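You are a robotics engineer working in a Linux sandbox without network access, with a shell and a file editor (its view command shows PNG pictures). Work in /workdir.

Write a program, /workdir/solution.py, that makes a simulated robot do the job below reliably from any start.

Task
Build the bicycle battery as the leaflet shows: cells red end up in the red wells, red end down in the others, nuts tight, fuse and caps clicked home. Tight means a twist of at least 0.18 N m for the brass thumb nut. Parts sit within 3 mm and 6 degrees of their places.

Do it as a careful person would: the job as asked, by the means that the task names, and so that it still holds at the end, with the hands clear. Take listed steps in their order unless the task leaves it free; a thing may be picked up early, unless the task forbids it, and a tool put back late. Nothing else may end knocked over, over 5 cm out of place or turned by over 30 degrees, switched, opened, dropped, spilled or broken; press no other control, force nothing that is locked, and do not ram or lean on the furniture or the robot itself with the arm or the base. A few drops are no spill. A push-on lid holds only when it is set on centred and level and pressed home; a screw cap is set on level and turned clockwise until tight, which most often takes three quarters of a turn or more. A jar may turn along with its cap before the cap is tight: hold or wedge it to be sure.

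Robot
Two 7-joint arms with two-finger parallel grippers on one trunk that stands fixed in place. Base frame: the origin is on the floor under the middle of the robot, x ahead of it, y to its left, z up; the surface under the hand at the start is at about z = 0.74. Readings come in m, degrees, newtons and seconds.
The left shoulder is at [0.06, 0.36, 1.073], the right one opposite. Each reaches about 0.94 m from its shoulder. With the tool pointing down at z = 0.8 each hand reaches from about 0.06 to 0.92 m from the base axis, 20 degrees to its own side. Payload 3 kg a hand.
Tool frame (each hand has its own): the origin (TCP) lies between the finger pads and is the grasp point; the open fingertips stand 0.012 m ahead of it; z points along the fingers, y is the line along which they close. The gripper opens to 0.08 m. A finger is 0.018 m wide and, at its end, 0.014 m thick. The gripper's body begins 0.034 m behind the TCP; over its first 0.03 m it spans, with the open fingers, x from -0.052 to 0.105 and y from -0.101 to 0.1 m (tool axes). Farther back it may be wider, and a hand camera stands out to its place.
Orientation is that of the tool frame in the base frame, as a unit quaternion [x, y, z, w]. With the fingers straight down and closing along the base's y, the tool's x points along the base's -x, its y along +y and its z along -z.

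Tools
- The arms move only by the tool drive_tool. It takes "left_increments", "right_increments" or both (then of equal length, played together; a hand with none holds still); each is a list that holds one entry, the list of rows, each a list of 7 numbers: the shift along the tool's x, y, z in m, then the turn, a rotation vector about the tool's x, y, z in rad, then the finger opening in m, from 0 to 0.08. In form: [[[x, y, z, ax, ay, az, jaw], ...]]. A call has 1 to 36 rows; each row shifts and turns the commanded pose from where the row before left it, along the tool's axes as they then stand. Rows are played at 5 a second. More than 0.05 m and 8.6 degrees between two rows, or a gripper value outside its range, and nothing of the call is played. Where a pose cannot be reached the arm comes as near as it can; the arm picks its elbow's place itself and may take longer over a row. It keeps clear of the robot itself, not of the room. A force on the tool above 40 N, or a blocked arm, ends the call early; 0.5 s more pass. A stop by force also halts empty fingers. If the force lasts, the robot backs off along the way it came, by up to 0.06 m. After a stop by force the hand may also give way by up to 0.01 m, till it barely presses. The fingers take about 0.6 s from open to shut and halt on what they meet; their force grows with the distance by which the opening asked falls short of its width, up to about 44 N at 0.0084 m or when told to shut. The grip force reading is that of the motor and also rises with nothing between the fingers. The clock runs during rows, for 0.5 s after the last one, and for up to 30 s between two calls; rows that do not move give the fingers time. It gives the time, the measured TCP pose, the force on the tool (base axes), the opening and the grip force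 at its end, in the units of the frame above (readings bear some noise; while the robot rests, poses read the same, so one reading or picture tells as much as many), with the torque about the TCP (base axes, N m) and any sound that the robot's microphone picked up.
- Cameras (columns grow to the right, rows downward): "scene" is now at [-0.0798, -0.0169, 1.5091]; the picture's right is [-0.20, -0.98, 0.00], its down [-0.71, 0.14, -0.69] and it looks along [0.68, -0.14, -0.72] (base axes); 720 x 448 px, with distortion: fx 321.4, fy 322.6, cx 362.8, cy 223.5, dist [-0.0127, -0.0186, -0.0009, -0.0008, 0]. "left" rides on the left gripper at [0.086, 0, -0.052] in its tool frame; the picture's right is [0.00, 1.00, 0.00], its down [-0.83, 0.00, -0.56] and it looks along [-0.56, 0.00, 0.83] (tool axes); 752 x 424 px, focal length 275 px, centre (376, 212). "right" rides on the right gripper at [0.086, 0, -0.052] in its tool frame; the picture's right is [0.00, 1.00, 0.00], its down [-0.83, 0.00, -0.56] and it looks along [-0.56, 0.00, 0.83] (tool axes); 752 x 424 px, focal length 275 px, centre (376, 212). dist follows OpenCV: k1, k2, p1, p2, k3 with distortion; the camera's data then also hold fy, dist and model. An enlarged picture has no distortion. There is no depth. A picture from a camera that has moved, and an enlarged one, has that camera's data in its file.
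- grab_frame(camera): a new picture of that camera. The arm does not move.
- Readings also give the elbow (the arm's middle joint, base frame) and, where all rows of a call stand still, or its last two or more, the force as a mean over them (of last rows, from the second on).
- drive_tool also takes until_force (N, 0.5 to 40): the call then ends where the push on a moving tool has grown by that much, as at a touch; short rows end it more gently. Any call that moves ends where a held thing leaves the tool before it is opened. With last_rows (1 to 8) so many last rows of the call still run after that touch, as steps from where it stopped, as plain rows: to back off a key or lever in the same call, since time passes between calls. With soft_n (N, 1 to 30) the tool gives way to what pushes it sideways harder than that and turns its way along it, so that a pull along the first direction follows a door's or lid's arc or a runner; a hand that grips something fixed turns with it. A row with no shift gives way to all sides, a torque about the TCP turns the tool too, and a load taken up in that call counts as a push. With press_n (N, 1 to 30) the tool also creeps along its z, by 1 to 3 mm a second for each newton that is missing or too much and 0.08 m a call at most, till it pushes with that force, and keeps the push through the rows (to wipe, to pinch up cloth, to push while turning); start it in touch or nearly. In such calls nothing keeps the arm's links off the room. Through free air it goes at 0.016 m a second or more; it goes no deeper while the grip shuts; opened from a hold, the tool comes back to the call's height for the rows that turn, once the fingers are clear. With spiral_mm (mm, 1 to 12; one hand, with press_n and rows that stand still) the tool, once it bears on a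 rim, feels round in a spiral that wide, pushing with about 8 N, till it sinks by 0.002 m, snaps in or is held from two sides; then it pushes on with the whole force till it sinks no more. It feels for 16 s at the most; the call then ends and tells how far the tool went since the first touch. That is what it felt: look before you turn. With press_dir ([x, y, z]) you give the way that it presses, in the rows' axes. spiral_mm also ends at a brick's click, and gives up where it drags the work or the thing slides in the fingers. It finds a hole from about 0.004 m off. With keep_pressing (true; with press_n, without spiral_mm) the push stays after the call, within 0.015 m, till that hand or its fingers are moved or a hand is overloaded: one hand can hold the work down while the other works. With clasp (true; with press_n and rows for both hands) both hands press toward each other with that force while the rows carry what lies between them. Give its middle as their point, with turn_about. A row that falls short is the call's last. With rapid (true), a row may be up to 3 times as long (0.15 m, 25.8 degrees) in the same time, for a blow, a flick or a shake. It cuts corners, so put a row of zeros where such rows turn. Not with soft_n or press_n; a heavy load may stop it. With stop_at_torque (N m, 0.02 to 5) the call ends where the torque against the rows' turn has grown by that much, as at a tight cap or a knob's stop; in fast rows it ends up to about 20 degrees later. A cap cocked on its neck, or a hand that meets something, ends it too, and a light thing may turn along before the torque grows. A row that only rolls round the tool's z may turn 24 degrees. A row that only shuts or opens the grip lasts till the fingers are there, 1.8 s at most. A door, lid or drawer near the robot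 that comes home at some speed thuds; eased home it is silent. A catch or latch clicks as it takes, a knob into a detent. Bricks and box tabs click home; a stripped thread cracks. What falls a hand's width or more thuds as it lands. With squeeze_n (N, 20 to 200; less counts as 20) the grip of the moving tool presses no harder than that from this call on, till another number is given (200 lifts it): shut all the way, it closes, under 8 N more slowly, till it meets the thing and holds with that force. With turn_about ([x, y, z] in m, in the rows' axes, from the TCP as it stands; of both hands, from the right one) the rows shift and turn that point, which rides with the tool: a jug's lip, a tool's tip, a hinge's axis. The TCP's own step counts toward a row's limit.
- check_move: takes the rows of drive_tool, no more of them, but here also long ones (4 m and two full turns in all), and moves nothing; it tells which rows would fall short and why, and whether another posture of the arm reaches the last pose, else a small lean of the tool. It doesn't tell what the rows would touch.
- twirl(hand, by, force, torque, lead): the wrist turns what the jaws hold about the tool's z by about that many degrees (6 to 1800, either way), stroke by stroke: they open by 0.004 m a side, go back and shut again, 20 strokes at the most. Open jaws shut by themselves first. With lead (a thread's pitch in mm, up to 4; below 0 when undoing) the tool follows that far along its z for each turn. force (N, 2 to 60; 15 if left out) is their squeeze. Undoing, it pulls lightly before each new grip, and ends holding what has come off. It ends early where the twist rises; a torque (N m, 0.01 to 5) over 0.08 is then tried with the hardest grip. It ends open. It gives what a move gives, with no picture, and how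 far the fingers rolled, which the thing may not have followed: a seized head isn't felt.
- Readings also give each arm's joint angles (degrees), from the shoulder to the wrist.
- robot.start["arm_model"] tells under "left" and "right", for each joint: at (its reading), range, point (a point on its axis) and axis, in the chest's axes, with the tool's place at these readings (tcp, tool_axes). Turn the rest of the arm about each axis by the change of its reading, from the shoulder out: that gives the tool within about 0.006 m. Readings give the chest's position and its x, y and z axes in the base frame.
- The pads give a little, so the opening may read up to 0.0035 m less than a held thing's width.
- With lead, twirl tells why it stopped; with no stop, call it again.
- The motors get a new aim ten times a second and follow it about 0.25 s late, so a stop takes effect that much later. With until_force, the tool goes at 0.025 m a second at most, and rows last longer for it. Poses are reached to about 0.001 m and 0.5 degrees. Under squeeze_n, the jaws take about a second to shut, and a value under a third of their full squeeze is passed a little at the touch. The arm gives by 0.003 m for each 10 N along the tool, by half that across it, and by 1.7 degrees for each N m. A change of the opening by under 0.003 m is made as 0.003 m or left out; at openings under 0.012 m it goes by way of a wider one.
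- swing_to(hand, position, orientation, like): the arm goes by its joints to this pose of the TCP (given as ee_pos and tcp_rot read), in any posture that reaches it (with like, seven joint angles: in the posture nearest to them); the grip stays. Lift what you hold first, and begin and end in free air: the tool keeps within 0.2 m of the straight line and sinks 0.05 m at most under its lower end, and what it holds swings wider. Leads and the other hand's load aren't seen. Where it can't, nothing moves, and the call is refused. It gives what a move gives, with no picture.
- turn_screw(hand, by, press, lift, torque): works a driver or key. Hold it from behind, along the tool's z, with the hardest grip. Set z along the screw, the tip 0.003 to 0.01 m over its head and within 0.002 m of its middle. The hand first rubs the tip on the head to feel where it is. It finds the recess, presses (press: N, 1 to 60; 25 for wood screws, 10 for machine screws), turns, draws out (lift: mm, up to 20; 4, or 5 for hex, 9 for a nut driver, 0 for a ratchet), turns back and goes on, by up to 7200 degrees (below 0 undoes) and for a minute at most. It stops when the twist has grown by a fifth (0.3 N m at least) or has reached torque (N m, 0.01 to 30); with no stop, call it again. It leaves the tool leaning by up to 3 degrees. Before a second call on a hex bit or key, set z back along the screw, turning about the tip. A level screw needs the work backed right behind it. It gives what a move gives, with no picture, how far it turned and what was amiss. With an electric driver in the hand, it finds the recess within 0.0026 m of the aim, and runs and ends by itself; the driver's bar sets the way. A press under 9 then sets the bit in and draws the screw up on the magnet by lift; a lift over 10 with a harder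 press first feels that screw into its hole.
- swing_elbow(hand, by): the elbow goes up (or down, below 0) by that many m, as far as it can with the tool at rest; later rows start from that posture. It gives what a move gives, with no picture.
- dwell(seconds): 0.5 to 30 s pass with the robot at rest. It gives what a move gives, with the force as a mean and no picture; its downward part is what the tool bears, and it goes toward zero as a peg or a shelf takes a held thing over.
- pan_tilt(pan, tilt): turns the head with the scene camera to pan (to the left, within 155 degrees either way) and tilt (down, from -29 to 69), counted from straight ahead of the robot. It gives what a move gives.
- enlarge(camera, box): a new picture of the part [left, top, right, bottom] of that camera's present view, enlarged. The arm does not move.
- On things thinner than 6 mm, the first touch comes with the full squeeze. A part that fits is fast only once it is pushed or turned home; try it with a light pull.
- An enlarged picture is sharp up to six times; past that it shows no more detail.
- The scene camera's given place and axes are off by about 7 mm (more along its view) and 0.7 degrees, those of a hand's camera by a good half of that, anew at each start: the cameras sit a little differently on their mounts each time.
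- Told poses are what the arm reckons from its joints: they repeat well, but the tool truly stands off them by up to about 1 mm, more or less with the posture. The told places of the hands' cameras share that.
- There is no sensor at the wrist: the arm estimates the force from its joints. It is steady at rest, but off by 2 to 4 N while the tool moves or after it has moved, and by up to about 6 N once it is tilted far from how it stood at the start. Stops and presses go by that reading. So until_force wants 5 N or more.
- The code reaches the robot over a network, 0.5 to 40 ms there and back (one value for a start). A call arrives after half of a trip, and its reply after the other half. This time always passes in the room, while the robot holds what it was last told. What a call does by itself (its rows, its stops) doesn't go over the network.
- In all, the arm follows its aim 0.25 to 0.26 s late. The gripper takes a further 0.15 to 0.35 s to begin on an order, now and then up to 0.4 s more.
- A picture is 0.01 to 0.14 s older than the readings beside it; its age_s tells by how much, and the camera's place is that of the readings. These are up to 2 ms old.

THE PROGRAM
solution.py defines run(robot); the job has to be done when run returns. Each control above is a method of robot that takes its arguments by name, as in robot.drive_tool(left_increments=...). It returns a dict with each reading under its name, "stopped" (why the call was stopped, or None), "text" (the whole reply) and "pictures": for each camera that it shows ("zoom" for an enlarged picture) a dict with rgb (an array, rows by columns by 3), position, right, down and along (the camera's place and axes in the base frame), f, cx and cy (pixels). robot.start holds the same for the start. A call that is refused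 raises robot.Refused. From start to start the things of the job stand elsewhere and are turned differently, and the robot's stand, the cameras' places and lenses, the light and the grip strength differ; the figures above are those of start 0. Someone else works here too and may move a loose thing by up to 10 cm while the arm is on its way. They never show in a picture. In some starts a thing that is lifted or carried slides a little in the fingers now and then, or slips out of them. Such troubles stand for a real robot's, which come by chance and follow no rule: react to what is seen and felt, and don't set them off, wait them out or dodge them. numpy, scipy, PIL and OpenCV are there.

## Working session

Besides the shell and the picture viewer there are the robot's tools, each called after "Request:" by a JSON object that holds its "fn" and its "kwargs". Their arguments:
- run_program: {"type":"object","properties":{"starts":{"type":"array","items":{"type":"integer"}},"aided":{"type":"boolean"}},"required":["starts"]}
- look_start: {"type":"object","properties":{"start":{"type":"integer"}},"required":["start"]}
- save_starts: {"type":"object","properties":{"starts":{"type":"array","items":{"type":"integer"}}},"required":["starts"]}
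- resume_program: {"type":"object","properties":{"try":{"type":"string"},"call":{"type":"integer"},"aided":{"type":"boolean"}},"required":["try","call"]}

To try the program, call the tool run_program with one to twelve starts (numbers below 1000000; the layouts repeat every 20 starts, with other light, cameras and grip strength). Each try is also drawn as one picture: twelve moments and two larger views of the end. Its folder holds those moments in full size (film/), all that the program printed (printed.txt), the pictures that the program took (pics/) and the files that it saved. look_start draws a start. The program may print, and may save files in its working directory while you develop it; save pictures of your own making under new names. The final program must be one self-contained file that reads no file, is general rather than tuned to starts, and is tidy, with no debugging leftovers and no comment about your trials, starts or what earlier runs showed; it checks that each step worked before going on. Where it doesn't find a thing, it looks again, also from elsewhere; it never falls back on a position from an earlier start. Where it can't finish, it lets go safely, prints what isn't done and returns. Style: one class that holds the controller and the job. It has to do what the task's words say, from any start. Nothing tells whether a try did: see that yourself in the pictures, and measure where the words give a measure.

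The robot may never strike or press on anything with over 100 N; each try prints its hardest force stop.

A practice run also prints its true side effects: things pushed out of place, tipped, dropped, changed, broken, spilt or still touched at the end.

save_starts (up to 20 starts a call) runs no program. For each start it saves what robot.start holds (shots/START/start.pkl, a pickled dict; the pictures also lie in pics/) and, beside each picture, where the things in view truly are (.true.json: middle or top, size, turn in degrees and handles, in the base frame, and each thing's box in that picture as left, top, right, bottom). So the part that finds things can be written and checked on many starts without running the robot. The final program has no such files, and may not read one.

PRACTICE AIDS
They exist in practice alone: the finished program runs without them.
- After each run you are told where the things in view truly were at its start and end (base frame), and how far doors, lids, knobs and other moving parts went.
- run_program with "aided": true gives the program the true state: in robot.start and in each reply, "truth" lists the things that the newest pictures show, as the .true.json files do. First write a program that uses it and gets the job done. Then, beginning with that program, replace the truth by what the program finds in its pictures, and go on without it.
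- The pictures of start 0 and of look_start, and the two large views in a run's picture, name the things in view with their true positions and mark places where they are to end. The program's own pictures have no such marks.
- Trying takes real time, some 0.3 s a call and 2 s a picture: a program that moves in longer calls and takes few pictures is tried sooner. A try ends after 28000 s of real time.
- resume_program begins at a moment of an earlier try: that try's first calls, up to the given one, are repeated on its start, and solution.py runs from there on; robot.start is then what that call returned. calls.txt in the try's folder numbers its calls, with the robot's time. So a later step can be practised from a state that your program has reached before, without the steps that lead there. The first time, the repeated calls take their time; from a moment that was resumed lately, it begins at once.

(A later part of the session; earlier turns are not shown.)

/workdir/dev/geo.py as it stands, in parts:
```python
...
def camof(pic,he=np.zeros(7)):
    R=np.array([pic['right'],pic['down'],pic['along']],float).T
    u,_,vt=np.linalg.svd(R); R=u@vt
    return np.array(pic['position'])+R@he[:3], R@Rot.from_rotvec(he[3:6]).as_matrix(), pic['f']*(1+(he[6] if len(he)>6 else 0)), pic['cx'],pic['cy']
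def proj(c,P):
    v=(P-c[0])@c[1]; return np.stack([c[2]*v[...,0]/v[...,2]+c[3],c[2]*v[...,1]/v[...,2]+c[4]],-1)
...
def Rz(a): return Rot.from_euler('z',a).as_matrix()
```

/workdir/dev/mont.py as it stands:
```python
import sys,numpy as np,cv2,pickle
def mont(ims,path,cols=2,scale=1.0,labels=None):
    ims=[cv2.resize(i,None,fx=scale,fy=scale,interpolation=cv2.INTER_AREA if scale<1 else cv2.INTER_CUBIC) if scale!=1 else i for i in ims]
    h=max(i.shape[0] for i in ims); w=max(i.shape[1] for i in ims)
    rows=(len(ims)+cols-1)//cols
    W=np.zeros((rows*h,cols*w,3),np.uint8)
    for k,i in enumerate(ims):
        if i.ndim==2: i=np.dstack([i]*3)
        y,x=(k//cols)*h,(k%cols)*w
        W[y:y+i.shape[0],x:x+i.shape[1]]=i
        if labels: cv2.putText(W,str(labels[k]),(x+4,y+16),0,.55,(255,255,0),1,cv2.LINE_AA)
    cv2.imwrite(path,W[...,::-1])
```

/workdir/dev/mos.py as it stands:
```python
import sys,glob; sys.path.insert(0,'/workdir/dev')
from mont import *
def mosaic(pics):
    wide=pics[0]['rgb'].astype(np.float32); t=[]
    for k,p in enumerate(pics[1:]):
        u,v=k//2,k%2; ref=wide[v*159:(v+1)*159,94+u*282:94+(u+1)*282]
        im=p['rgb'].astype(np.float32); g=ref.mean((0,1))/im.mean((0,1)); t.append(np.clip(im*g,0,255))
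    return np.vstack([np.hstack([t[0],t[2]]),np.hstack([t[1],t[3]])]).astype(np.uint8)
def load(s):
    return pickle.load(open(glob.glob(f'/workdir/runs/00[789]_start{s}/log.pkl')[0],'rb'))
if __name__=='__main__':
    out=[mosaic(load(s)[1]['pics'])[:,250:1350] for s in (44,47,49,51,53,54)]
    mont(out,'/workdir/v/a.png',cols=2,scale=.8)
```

View /workdir/v/a.png

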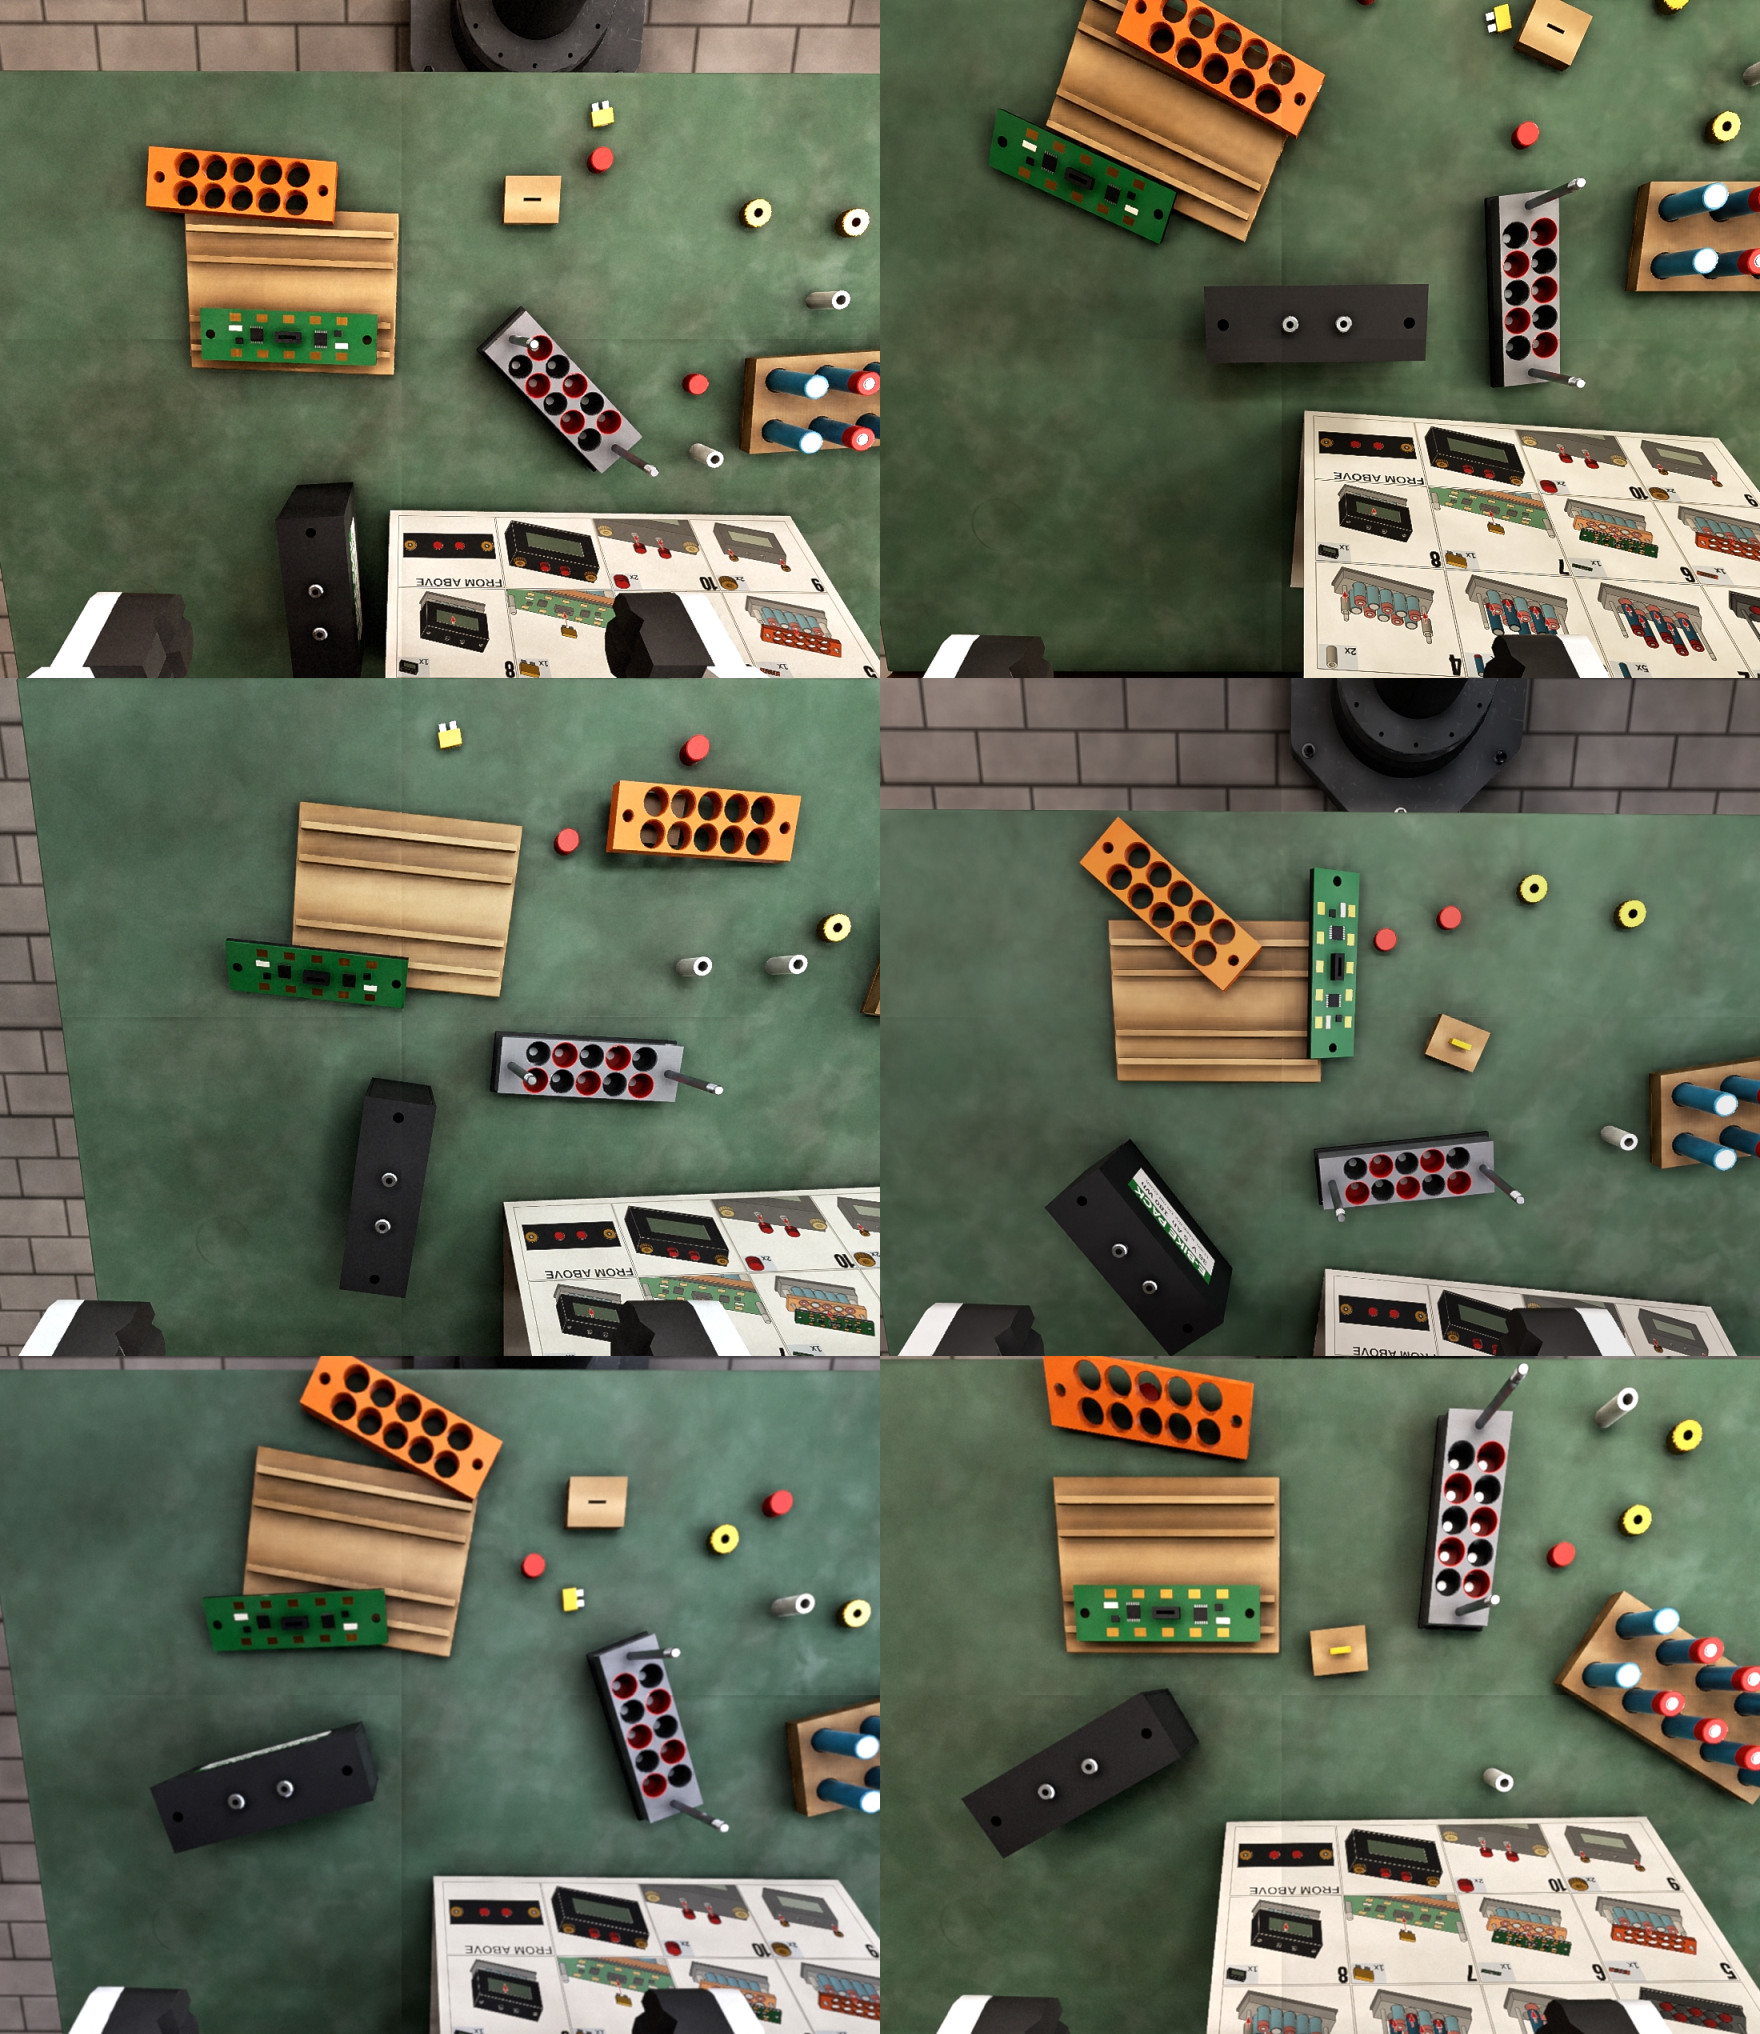

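```bash
cd /workdir; cat > dev/col.py <<'EOF'
from mos import *
import json,os
from geo import camof,proj,Rz
np.set_printoptions(precision=0,suppress=True,linewidth=200)
S={}
for s in range(40,60):
    L=load(s); T={}
    for c in ('scene','left','right'):
        p=f'/workdir/shots/{s-40}/pics/000_{c}.true.json'
        if os.path.exists(p):
            for t in json.load(open(p))['things']: T[(t['name'],tuple(t['centre']))]=t
    for l in L[:2]:
        im=mosaic(l['pics']); hsv=cv2.cvtColor(im.astype(np.float32)/255,cv2.COLOR_RGB2HSV)
        m=(hsv[...,0]>80)&(hsv[...,0]<175)&(hsv[...,1]>.15)&(hsv[...,2]>.15)
        med=np.median(im[m],0); S.setdefault('table med',[]).append(med)
        im2=np.clip(im*(np.array([80,115,88])/med),0,255).astype(np.float32); hsv=cv2.cvtColor(im2/255,cv2.COLOR_RGB2HSV)*[1,100,100]
        tb=hsv[m]; S.setdefault('table lo',[]).append(np.percentile(tb,2,0)); S.setdefault('table hi',[]).append(np.percentile(tb,98,0))
        c=camof(l['pics'][1])
        def samp(tag,P):
            u=proj(c,np.array(P)); 
            if 5<u[0]<1499 and 5<u[1]<760:
                v=np.median(hsv[int(u[1])-1:int(u[1])+2,int(u[0])-1:int(u[0])+2].reshape(-1,3),0); v[0]=(v[0]+60)%360-60; S.setdefault(tag,[]).append(v)
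        for t in T.values():
            ce=np.array(t['centre']); R=Rz(np.radians(t['yaw']))
            if t['name']=='cell holder':
                for a in(-1,1):
                    for b in(-1,1): samp('holder',ce+R@[a*.073,b*.015,.006])
            if t['name']=='contact board':
                for a in(-1,1):
                    for b in(-1,1): samp('board',ce+R@[a*.068,b*.012,.0])
            if t['name']=='battery cover':
                for a in(-1,1): samp('cover',ce+R@[a*.047,0,.049])
            if t['name']=='battery base':
                for a in(-1,1):
                    for b in(-1,1): samp('base',ce+R@[a*.074,b*.015,-.031])
            if t['name']=='lithium cell': samp('cell',ce+[0,0,-.01])
for k,v in S.items(): print(k,len(v),*np.percentile(v,[0,10,25,50,75,90,100],0))
EOF
cd dev; python3 col.py
```

```text
table med 40 [65. 89. 59.] [75. 93. 66.] [79. 96. 73.] [ 84. 104.  83.] [ 91. 113.  87.] [ 99. 118.  94.] [111. 130. 107.]
table lo 40 [106.  23.  20.] [114.  24.  22.] [117.  24.  23.] [120.  25.  24.] [122.  26.  25.] [123.  27.  27.] [125.  27.  29.]
table hi 40 [138.  35.  53.] [140.  37.  55.] [140.  37.  57.] [142.  39.  61.] [143.  41.  64.] [145.  49.  68.] [150.  54.  69.]
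base 128 [105.   8.  23.] [151.  11.  42.] [166.  12.  52.] [175.  14.  60.] [183.  15.  68.] [187.  16.  77.] [194.  31.  95.]
cell 294 [-38.   0.  11.] [ 4. 17. 19.] [167.  43.  27.] [192.  66.  42.] [195.  77.  73.] [198.  81.  89.] [286.  97. 100.]
cover 46 [67.  4.  8.] [105.   7.  11.] [135.   8.  13.] [155.  10.  14.] [169.  11.  17.] [181.  12.  20.] [195.  22.  26.]
holder 101 [22. 39. 24.] [28. 52. 71.] [32. 62. 81.] [36. 71. 86.] [41. 77. 95.] [ 44.  84. 100.] [ 60.  93. 100.]
board 104 [37. 11.  9.] [131.  45.  36.] [134.  56.  46.] [136.  64.  51.] [137.  71.  62.] [140.  77.  66.] [146.  92.  90.]
```

```bash
cd /workdir; ls; ls dev runs v | head -150; wc -l dev/*.py; cat dev/lib0.py
```

```text
dev
pics
runs
shots
solution.py
start0
v
dev:
col.py
e1.py
e2.py
e3.py
e4.py
e5.py
geo.py
lib0.py
m_base.py
m_parts.py
mont.py
mos.py

runs:
002_start0
003_start0
004_start0
005_start0
006_start5
007_start25
007_start33
007_start35
007_start37
008_start40
008_start41
008_start42
008_start43
008_start44
008_start45
008_start46
008_start47
008_start48
008_start49
009_start50
009_start51
009_start52
009_start53
009_start54
009_start55
009_start56
009_start57
009_start58
009_start59

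v:
a.png
b.png
he0.npy
lst.py
s0.png
s1.png
   37 dev/col.py
   19 dev/e1.py
   16 dev/e2.py
   32 dev/e3.py
   24 dev/e4.py
   18 dev/e5.py
   64 dev/geo.py
   44 dev/lib0.py
   16 dev/m_base.py
   39 dev/m_parts.py
   12 dev/mont.py
   13 dev/mos.py
  334 total
import math, pickle, time
import numpy as np, cv2
from scipy.spatial.transform import Rotation as Rot, Slerp
np.set_printoptions(precision=4, suppress=True, linewidth=160)
def down(yaw=0, pitch=0):
    return (Rot.from_euler('z',yaw,degrees=True)*Rot.from_quat([0,1,0,0])*Rot.from_euler('y',pitch,degrees=True)).as_matrix()
class B:
    def __init__(s, robot):
        s.robot=robot; s.r=robot.start; s.jaw={'left':.08,'right':.08}; s.log=[]
    def pose(s,h):
        return np.array(s.r[h+'_ee_pos']), Rot.from_quat(s.r[h+'_tcp_rot']).as_matrix()
    def rows(s,h,p1,R1,jaw=None,step=.04,turn=8):
        p0,R0=s.pose(h); p1=np.array(p1,float)
        if R1 is None: R1=R0
        if jaw is not None: s.jaw[h]=jaw
        rv=Rot.from_matrix(R0.T@R1).as_rotvec()
        n=max(1,math.ceil(np.linalg.norm(p1-p0)/step),math.ceil(np.degrees(np.linalg.norm(rv))/turn))
        out=[];R=R0
        for i in range(n):
            out.append([*map(float,R.T@(p1-p0)/n),*map(float,rv/n),s.jaw[h]]); R=R@Rot.from_rotvec(rv/n).as_matrix()
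        return out
    def drive(s,h,rows,**k):
        t=time.time()
        for i in range(0,len(rows),36):
            r=s.robot.drive_tool(**{h+'_increments':[rows[i:i+36]]},**k); s.r={**s.r,**r}
            if r['stopped']: print('STOP',r['stopped']); break
        s.last=r
        return r
    def go(s,h,p,R=None,jaw=None,step=.04,turn=8,**k):
        return s.drive(h,s.rows(h,p,R,jaw,step,turn),**k)
    def view(s,h,target,dist,yaw=0,pitch=0,jaw=None):
        R=down(yaw,pitch); c=np.array(target)-dist*(R@np.array([-.56,0,.83]))
        p=c-R@np.array([.086,0,-.052]); r=s.go(h,p,R,jaw); 
        print('view',h,p,'err',(s.pose(h)[0]-p)*1000, np.degrees(Rot.from_matrix(R.T@s.pose(h)[1]).as_rotvec()), list(r.get('pictures',{})))
    def zoom(s,h,target,half,tag):
        p,R=s.pose(h); c=p+R@np.array([.086,0,-.052]); v=R.T@(np.array(target)-c)
        z=v@[-.56,0,.83]; u=376+275*v[1]/z; w=212+275*(v@[-.83,0,-.56])/z; a=275*half/z; b=a*424/752
        box=[int(max(0,u-a)),int(max(0,w-b)),int(min(752,u+a)),int(min(424,w+b))]
        r=s.robot.enlarge(camera=h,box=box); pic=r['pictures']['zoom']
        print(tag,box,pic['rgb'].shape,pic['f'])
        s.log.append(dict(tag=tag,hand=h,pic=pic,p=p,R=R,q=s.r[h+'_joint angles']))
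        return pic
    def save(s):
        pickle.dump(s.log,open('log.pkl','wb'))
```

```bash
cd /workdir; cat dev/geo.py; cat dev/m_base.py; cat dev/m_parts.py; cat dev/mos.py; cat dev/mont.py; cat dev/e5.py
```

```text
import numpy as np, cv2, pickle, sys
from scipy.spatial.transform import Rotation as Rot
from scipy.optimize import least_squares
sys.path.insert(0,'/workdir/dev')
from mont import mont
np.set_printoptions(precision=4, suppress=True, linewidth=160)
def camof(pic,he=np.zeros(7)):
    R=np.array([pic['right'],pic['down'],pic['along']],float).T
    u,_,vt=np.linalg.svd(R); R=u@vt
    return np.array(pic['position'])+R@he[:3], R@Rot.from_rotvec(he[3:6]).as_matrix(), pic['f']*(1+(he[6] if len(he)>6 else 0)), pic['cx'],pic['cy']
def proj(c,P):
    v=(P-c[0])@c[1]; return np.stack([c[2]*v[...,0]/v[...,2]+c[3],c[2]*v[...,1]/v[...,2]+c[4]],-1)
def ray(c,uv):
    uv=np.array(uv,float); d=np.stack([(uv[...,0]-c[3])/c[2],(uv[...,1]-c[4])/c[2],np.ones(uv.shape[:-1])],-1)@c[1].T
    return d
def onz(c,uv,z):
    d=ray(c,uv); return c[0]+d*((z-c[0][2])/d[...,2:3])
def circle(x,y,z,r,n=24):
    a=np.arange(n)*2*np.pi/n
    return np.c_[x+r*np.cos(a),y+r*np.sin(a),np.full(n,z),-np.sin(a),np.cos(a),np.zeros(n)]
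def line(a,b,n=20):
    a=np.array(a,float);b=np.array(b,float); t=(np.arange(n)+.5)/n
    return np.c_[a+t[:,None]*(b-a),np.tile((b-a)/np.linalg.norm(b-a),(n,1))]
def rect(l,w,z,n=20,m=10,x=0,y=0):
    return np.vstack([line((x-l,y-w,z),(x+l,y-w,z),n),line((x+l,y-w,z),(x+l,y+w,z),m),line((x+l,y+w,z),(x-l,y+w,z),n),line((x-l,y+w,z),(x-l,y-w,z),m)])
def sil(x,y,z0,z1,r,eye,n=12):
    d=np.array([eye[0]-x,eye[1]-y]); L=np.linalg.norm(d); a0=np.arctan2(d[1],d[0]); da=np.arccos(min(1,r/L))
    return np.vstack([line((x+r*np.cos(a),y+r*np.sin(a),z0),(x+r*np.cos(a),y+r*np.sin(a),z1),n) for a in (a0+da,a0-da)])
def search(img,uv,nrm,k):
    s=np.arange(-k-2,k+2.01,.5); t=np.array([-2,-1,0,1,2.]); tg=np.c_[-nrm[:,1],nrm[:,0]]
    pts=uv[:,None,None]+s[None,:,None,None]*nrm[:,None,None]+t[None,None,:,None]*tg[:,None,None]
    N=len(uv); m=pts.reshape(N,-1,2).astype(np.float32)
    pr=cv2.remap(img,m[...,0],m[...,1],cv2.INTER_LINEAR,borderMode=cv2.BORDER_REPLICATE).reshape(N,len(s),len(t),3).mean(2)
    g=np.linalg.norm(pr[:,4:]-pr[:,:-4],axis=2); s=s[2:-2]
    i=np.clip((g*np.exp(-.5*(s/k)**2)).argmax(1),1,len(s)-2); a=np.arange(N)
    l,c,r=g[a,i-1],g[a,i],g[a,i+1]; off=s[i]+.5*np.clip(.5*(l-r)/np.minimum(l-2*c+r,-1e-6),-1,1)
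    ok=(c>15)&(uv[:,0]>3)&(uv[:,1]>3)&(uv[:,0]<img.shape[1]-4)&(uv[:,1]<img.shape[0]-4)
    return off,ok
def fit(pics,model,x0,scale,ks=(12,8,5,3,2,2),hef=lambda x:np.zeros(7),verbose=True):
    """model(x,i,eye)->Nx6 world edge points"""
    imgs=[p['rgb'].astype(np.float32) for p in pics]; x=np.array(x0,float); scale=np.array(scale,float)
    for k in ks:
        obs=[]
        for i,p in enumerate(pics):
            c=camof(p,hef(x)); E=model(x,i,c[0]); uv=proj(c,E[:,:3]); t=proj(c,E[:,:3]+1e-4*E[:,3:])-uv; t/=np.linalg.norm(t,axis=1)[:,None]; n=np.c_[t[:,1],-t[:,0]]
            off,ok=search(imgs[i],uv,n,k); obs.append((uv+off[:,None]*n,n,ok))
        def res(x):
            out=[]
            for i,p in enumerate(pics):
                c=camof(p,hef(x)); uv=proj(c,model(x,i,c[0])[:,:3]); q,n,ok=obs[i]; out.append(((uv-q)*n).sum(1)[ok])
            return np.concatenate(out+[(x-x0)/scale*.3])
        r=least_squares(res,x,loss='cauchy',f_scale=max(.4,k/4),x_scale=scale,max_nfev=8); x=r.x
    if verbose: print('n',len(r.fun),'med',np.median(np.abs(r.fun)))
    return x
def draw(pics,model,x,hef=lambda x:np.zeros(7)):
    out=[]
    for i,p in enumerate(pics):
        c=camof(p,hef(x)); im=p['rgb'].copy()
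        for u in proj(c,model(x,i,c[0])[:,:3]):
            if np.abs(u).max()<2000: cv2.circle(im,tuple(np.round(u*16).astype(int)),12,(0,255,255),-1,cv2.LINE_AA,4)
        out.append(im)
    return out
def place(E,p,R): return np.c_[E[:,:3]@R.T+p,E[:,3:]@R.T]
def Rz(a): return Rot.from_euler('z',a).as_matrix()
from geo import *
L=pickle.load(open('runs/004_start0/log.pkl','rb')); pics=[l['pic'] for l in L[:10]]
# he(7), x,y,yaw,ztop, L,W,pitch,pitchy,r_red,r_grey,studx,studr
x0=np.r_[np.zeros(7),.638,-.197,np.radians(-105),.766,.083,.026,.024,.024,.0115,.011,.074,.004]
sc=np.r_[[.004]*3,[.01]*3,1e-6,.002,.002,.02,.005,[.002]*8]
def model(x,i,eye):
    R=Rz(x[9]); p=np.array([x[7],x[8],x[10]]); e=R.T@(eye-p); l,w,px,py,r1,r2,sx,sr=x[11:19]
    E=[rect(l,w,0)]+[circle(px*(a-2),py*(b-.5),0,r1 if (a+b)%2==0 else r2) for a in range(5) for b in range(2)]+[sil(s*sx,0,.01,.075,sr,e) for s in(-1,1)]
    return place(np.vstack(E),p,R)
hef=lambda x:x[:7]
x=fit(pics,model,x0,sc,ks=(20,15,12,8,5,3,2,2),hef=hef)
print(x[:3]*1000,np.degrees(x[3:6]),x[6],x[7:9],np.degrees(x[9]),x[10],x[11:]*1000)
sc[6]=.01
x2=fit(pics,model,x,sc,ks=(2,2),hef=hef); print(x2[:3]*1000,np.degrees(x2[3:6]),x2[6],x2[7:9],np.degrees(x2[9]),x2[10],x2[11:]*1000)
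np.save('v/he0.npy',x)
mont(draw(pics,model,x,hef)[1:9:2],'v/a.png')
from geo import *
L=pickle.load(open('runs/004_start0/log.pkl','rb')); P=[l['pic'] for l in L]
B=np.load('v/he0.npy'); he=B[:7]; hef=lambda x:he
out=[]
# base extras
def model(x,i,eye):
    R=Rz(B[9]); p=np.array([B[7],B[8],B[10]]); e=R.T@(eye-p)
    E=[circle(s*x[0],0,x[1],x[2]) for s in(-1,1)]+[circle(B[13]*(a-2),B[14]*(b-.5),x[3],x[4],12) for a in range(5) for b in range(2)]
    return place(np.vstack(E),p,R)
pics=[P[i] for i in (1,2,3,4,5,6)]
x=fit(pics,model,[.0732,.092,.003,-.024,.0035],[.003]*5,ks=(8,5,3,2,2),hef=hef); print('stud x,z,r; contact z,r',x*1000); out+=draw(pics,model,x,hef)[:1]
# board
def model(x,i,eye):
    E=[rect(x[4],x[5],0)]+[circle(s*x[6],0,0,x[7]) for s in(-1,1)]+[rect(x[8],x[9],x[10],8,4),rect(x[11],x[12],x[10],8,2)]+[rect(x[15],x[16],0,3,3,x[13]*(a-2),x[14]*b) for a in range(5) for b in(-1,1)]
    return place(np.vstack(E),np.array([x[0],x[1],x[3]]),Rz(x[2]))
pics=P[16:19]
x=fit(pics,model,[.593,-.454,np.radians(-104),.765,.083,.024,.0735,.0043,.012,.005,.008,.008,.0015,.0247,.0165,.005,.0035],[.002,.002,.02]+[.002]*14,hef=hef); print('board',x[:4],'l,w,hole x,r, sock l,w,z, slot l,w, pad pitch,y,l,w',x[4:]*1000); out+=draw(pics,model,x,hef)[1:2]
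# holder
def model(x,i,eye):
    E=[rect(x[6],x[7],0)]+[circle(s*x[8],0,0,x[9]) for s in(-1,1)]+[circle(x[10]*(a-2),x[11]*(b-.5),0,x[12]) for a in range(5) for b in range(2)]
    return place(np.vstack(E),x[:3],Rot.from_euler('ZYX',x[3:6]).as_matrix())
pics=P[19:22]
x=fit(pics,model,[.473,-.426,.765,np.radians(-13),np.radians(-9),0,.0845,.026,.0735,.005,.0247,.0247,.0115],[.002]*3+[.03]*3+[.002]*7,hef=hef); print('holder',x[:3],np.degrees(x[3:6]),x[6:]*1000); out+=draw(pics,model,x,hef)[1:2]
# spacer
def model(x,i,eye): return np.vstack([circle(x[0],x[1],x[2],x[3],40),circle(x[0],x[1],x[2],x[4],40),sil(x[0],x[1],.745,.77,x[3],eye)])
pics=P[22:25]
x=fit(pics,model,[.449,-.154,.776,.008,.0045],[.002]*5,hef=hef); print('spacer',x*1000)
# cap
c=camof(P[26],he); q=onz(c,(234,328),.754)
def model(x,i,eye): return np.vstack([circle(x[0],x[1],x[2],x[3],40),sil(x[0],x[1],.741,.752,x[4],eye)])
pics=P[25:28]
x=fit(pics,model,[q[0],q[1],.754,.009,.01],[.002]*5,hef=hef); print('cap',x*1000); out+=draw(pics,model,x,hef)[:1]
# cover
def model(x,i,eye):
    E=[rect(x[4],x[5],0)]+[circle(s*x[6],0,0,x[7]) for s in(-1,1)]+[circle(s*x[8],0,x[9],r) for s in(-1,1) for r in x[10:12]]
    return place(np.vstack(E),np.array([x[0],x[1],x[3]]),Rz(x[2]))
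pics=P[28:31]
x=fit(pics,model,[.766,-.217,np.radians(70),.846,.088,.03,.0735,.0045,.02,.008,.0028,.006],[.002,.002,.02]+[.002]*9,hef=hef); print('cover',x[:4],'l,w,hole x,r, term x,z,r,r',x[4:]*1000); out+=draw(pics,model,x,hef)[:2]
mont(out,'v/a.png')
import sys,glob; sys.path.insert(0,'/workdir/dev')
from mont import *
def mosaic(pics):
    wide=pics[0]['rgb'].astype(np.float32); t=[]
    for k,p in enumerate(pics[1:]):
        u,v=k//2,k%2; ref=wide[v*159:(v+1)*159,94+u*282:94+(u+1)*282]
        im=p['rgb'].astype(np.float32); g=ref.mean((0,1))/im.mean((0,1)); t.append(np.clip(im*g,0,255))
    return np.vstack([np.hstack([t[0],t[2]]),np.hstack([t[1],t[3]])]).astype(np.uint8)
def load(s):
    return pickle.load(open(glob.glob(f'/workdir/runs/00[789]_start{s}/log.pkl')[0],'rb'))
if __name__=='__main__':
    out=[mosaic(load(s)[1]['pics'])[:,250:1350] for s in (44,47,49,51,53,54)]
    mont(out,'/workdir/v/a.png',cols=2,scale=.8)
import sys,numpy as np,cv2,pickle
def mont(ims,path,cols=2,scale=1.0,labels=None):
    ims=[cv2.resize(i,None,fx=scale,fy=scale,interpolation=cv2.INTER_AREA if scale<1 else cv2.INTER_CUBIC) if scale!=1 else i for i in ims]
    h=max(i.shape[0] for i in ims); w=max(i.shape[1] for i in ims)
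    rows=(len(ims)+cols-1)//cols
    W=np.zeros((rows*h,cols*w,3),np.uint8)
    for k,i in enumerate(ims):
        if i.ndim==2: i=np.dstack([i]*3)
        y,x=(k//cols)*h,(k%cols)*w
        W[y:y+i.shape[0],x:x+i.shape[1]]=i
        if labels: cv2.putText(W,str(labels[k]),(x+4,y+16),0,.55,(255,255,0),1,cv2.LINE_AA)
    cv2.imwrite(path,W[...,::-1])
def run(robot):
    b=B(robot); t0=time.time()
    rows={}
    for h,y in (("left",.18),("right",-.24)):
        R=down(0,21); p=np.array([.56,y,1.32])-R@np.array([.086,0,-.052])
        rows[h]=b.rows(h,p,R)
    n=max(map(len,rows.values()))+1
    for h in rows: rows[h]+= [[0,0,0,0,0,0,.08]]*(n-len(rows[h]))
    b.r={**b.r,**robot.drive_tool(left_increments=[rows['left']],right_increments=[rows['right']])}
    t1=time.time()
    for h in rows:
        pics=[robot.grab_frame(camera=h)['pictures'][h]]
        for u in (0,1):
            for v in (0,1):
                pics.append(robot.enlarge(camera=h,box=[94+u*282,v*159,94+(u+1)*282,(v+1)*159])['pictures']['zoom'])
        b.log.append(dict(hand=h,pics=pics,pose=b.pose(h),q=b.r[h+'_joint angles']))
    b.log.append({k:v for k,v in robot.start.items() if k!='pictures'})
    b.save()
```

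View /workdir/start0/pics/000_scene.png

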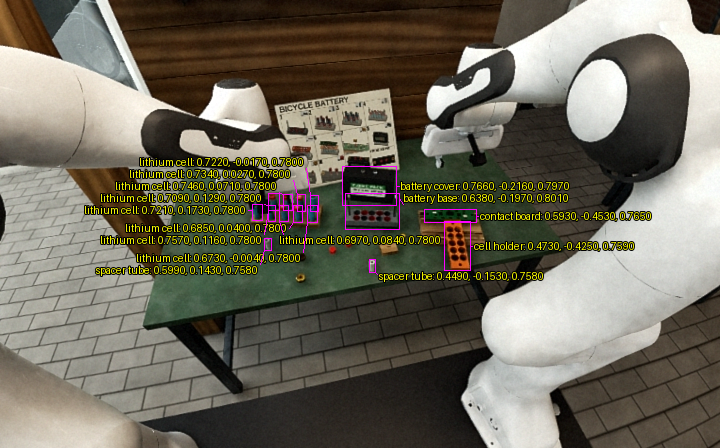

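```bash
cd /workdir; python3 - <<'E'
import sys; sys.path.insert(0,'dev')
from mos import *
L=load(40)
mont([mosaic(L[0]['pics']),mosaic(L[1]['pics'])],'/workdir/v/a.png',cols=1,scale=1.0)
print(L[0]['pics'][1].keys(), {k:v for k,v in L[0]['pics'][1].items() if k!='rgb'})
print(L[2]['arm_model'])
E
cat shots/0/pics/000_right.true.json | head -60; ls shots/0/pics
```

```text
dict_keys(['position', 'right', 'down', 'along', 'f', 'cx', 'cy', 'age_s', 'rgb']) {'position': array([0.5611, 0.1802, 1.3185]), 'right': array([-0.0051,  1.    ,  0.0014]), 'down': array([0.9729, 0.0047, 0.2312]), 'along': array([ 0.2312,  0.0025, -0.9729]), 'f': 733.4, 'cx': 752.0, 'cy': 565.3, 'age_s': 0.034}
{'left': {'at': [-28.91, -21.44, 0.21, 142.9, 0.07, 58.54, -28.73], 'range': [[-164.0, 164.0], [-99.0, 99.0], [-164.0, 164.0], [6.0, 174.0], [-164.0, 164.0], [-33.0, 179.0], [-209.0, 119.0]], 'point': [[0.06, 0.36, 0.0], [0.06, 0.36, 0.0], [-0.0411, 0.3042, 0.2941], [0.0263, 0.341, 0.3243], [0.3512, 0.5192, 0.1942], [0.3512, 0.5192, 0.1942], [0.4283, 0.5616, 0.0872]], 'axis': [[0.0, 0.0, -1.0], [-0.4835, 0.8754, 0.0], [0.32, 0.1767, -0.9308], [-0.4805, 0.877, 0.0013], [-0.7478, -0.4105, 0.5219], [-0.481, 0.8767, 0.0003], [0.0001, -0.0003, 1.0]], 'slides': [False, False, False, False, False, False, False], 'tcp': [0.4283, 0.5616, -0.0128], 'tool_axes': [[-1.0, -0.0003, 0.0001], [-0.0003, 1.0, 0.0003], [-0.0001, 0.0003, -1.0]]}, 'right': {'at': [-7.5, -9.73, 0.2, 137.92, 0.07, 51.88, -7.36], 'range': [[-164.0, 164.0], [-99.0, 99.0], [-164.0, 164.0], [6.0, 174.0], [-164.0, 164.0], [-33.0, 179.0], [-209.0, 119.0]], 'point': [[0.06, -0.36, 0.0], [0.06, -0.36, 0.0], [0.0071, -0.353, 0.3115], [0.0877, -0.3634, 0.3254], [0.4376, -0.4083, 0.1528], [0.4376, -0.4083, 0.1528], [0.5248, -0.4195, 0.0457]],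 'axis': [[0.0, 0.0, 1.0], [0.1306, 0.9914, 0.0], [-0.1675, 0.0221, 0.9856], [0.1272, 0.9919, -0.0006], [0.7795, -0.1003, -0.6183], [0.1279, 0.9918, 0.0004], [-0.0013, 0.0006, -1.0]], 'slides': [False, False, False, False, False, False, False], 'tcp': [0.5247, -0.4195, -0.0543], 'tool_axes': [[-1.0, -0.0001, 0.0013], [-0.0001, 1.0, 0.0006], [-0.0013, 0.0006, -1.0]]}}
{"time_s": 0.0, "things": [{"name": "battery base", "centre": [0.638, -0.197, 0.801], "size": [0.176, 0.06, 0.122], "yaw": -105.0, "tilt": 0, "foot_top_z": [0.74, 0.862], "box": [463, 148, 656, 259]}, {"name": "lithium cell", "centre": [0.685, 0.04, 0.78], "size": [0.021, 0.021, 0.07], "yaw": -105.0, "tilt": 0, "foot_top_z": [0.745, 0.815], "box": [695, 213, 752, 252]}, {"name": "lithium cell", "centre": [0.721, 0.173, 0.78], "size": [0.021, 0.021, 0.07], "yaw": -105.0, "tilt": 180, "foot_top_z": [0.745, 0.815]}, {"name": "lithium cell", "centre": [0.746, 0.071, 0.78], "size": [0.021, 0.021, 0.07], "yaw": -105.0, "tilt": 0, "foot_top_z": [0.745, 0.815], "box": [688, 246, 741, 285]}, {"name": "lithium cell", "centre": [0.709, 0.129, 0.78], "size": [0.021, 0.021, 0.07], "yaw": -105.0, "tilt": 180, "foot_top_z": [0.745, 0.815]}, {"name": "lithium cell", "centre": [0.734, 0.027, 0.78], "size": [0.021, 0.021, 0.07], "yaw": -105.0, "tilt": 0, "foot_top_z": [0.745, 0.815], "box": [662, 240, 714, 279]}, {"name": "lithium cell", "centre": [0.769, 0.16, 0.78], "size": [0.021, 0.021, 0.07], "yaw": -105.0, "tilt": 180, "foot_top_z": [0.745, 0.815], "box": [736, 258, 752, 272]}, {"name": "lithium cell", "centre": [0.697, 0.084, 0.78], "size": [0.021, 0.021, 0.07], "yaw": -105.0, "tilt": 0, "foot_top_z": [0.745, 0.815], "box": [721, 220, 752, 254]}, {"name": "lithium cell", "centre": [0.722, -0.017, 0.78], "size": [0.021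, 0.021, 0.07], "yaw": -105.0, "tilt": 180, "foot_top_z": [0.745, 0.815], "box": [637, 234, 686, 273]}, {"name": "lithium cell", "centre": [0.757, 0.116, 0.78], "size": [0.021, 0.021, 0.07], "yaw": -105.0, "tilt": 0, "foot_top_z": [0.745, 0.815], "box": [712, 252, 752, 291]}, {"name": "lithium cell", "centre": [0.673, -0.004, 0.78], "size": [0.021, 0.021, 0.07], "yaw": -105.0, "tilt": 180, "foot_top_z": [0.745, 0.815], "box": [661, 206, 722, 245]}, {"name": "cell holder", "centre": [0.473, -0.425, 0.759], "size": [0.169, 0.052, 0.012], "yaw": -13.0, "tilt": 9, "foot_top_z": [0.74, 0.779], "box": [318, 0, 395, 135]}, {"name": "contact board", "centre": [0.593, -0.453, 0.765], "size": [0.166, 0.048, 0.016], "yaw": -104.0, "tilt": 0, "foot_top_z": [0.757, 0.773], "box": [265, 121, 411, 192]}, {"name": "battery cover", "centre": [0.766, -0.216, 0.797], "size": [0.176, 0.06, 0.114], "yaw": 70.0, "tilt": 0, "foot_top_z": [0.74, 0.854], "box": [438, 225, 596, 337]}, {"name": "spacer tube", "centre": [0.599, 0.143, 0.758], "size": [0.016, 0.016, 0.036], "yaw": -121.0, "tilt": 0, "foot_top_z": [0.74, 0.776]}, {"name": "spacer tube", "centre": [0.449, -0.153, 0.758], "size": [0.016, 0.016, 0.036], "yaw": -1.0, "tilt": 0, "foot_top_z": [0.74, 0.776], "box": [630, 0, 683, 21]}]}000_left.json
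000_left.png
000_left.true.json
000_right.json
000_right.png
000_right.true.json
000_scene.json
000_scene.png
000_scene.true.json
```

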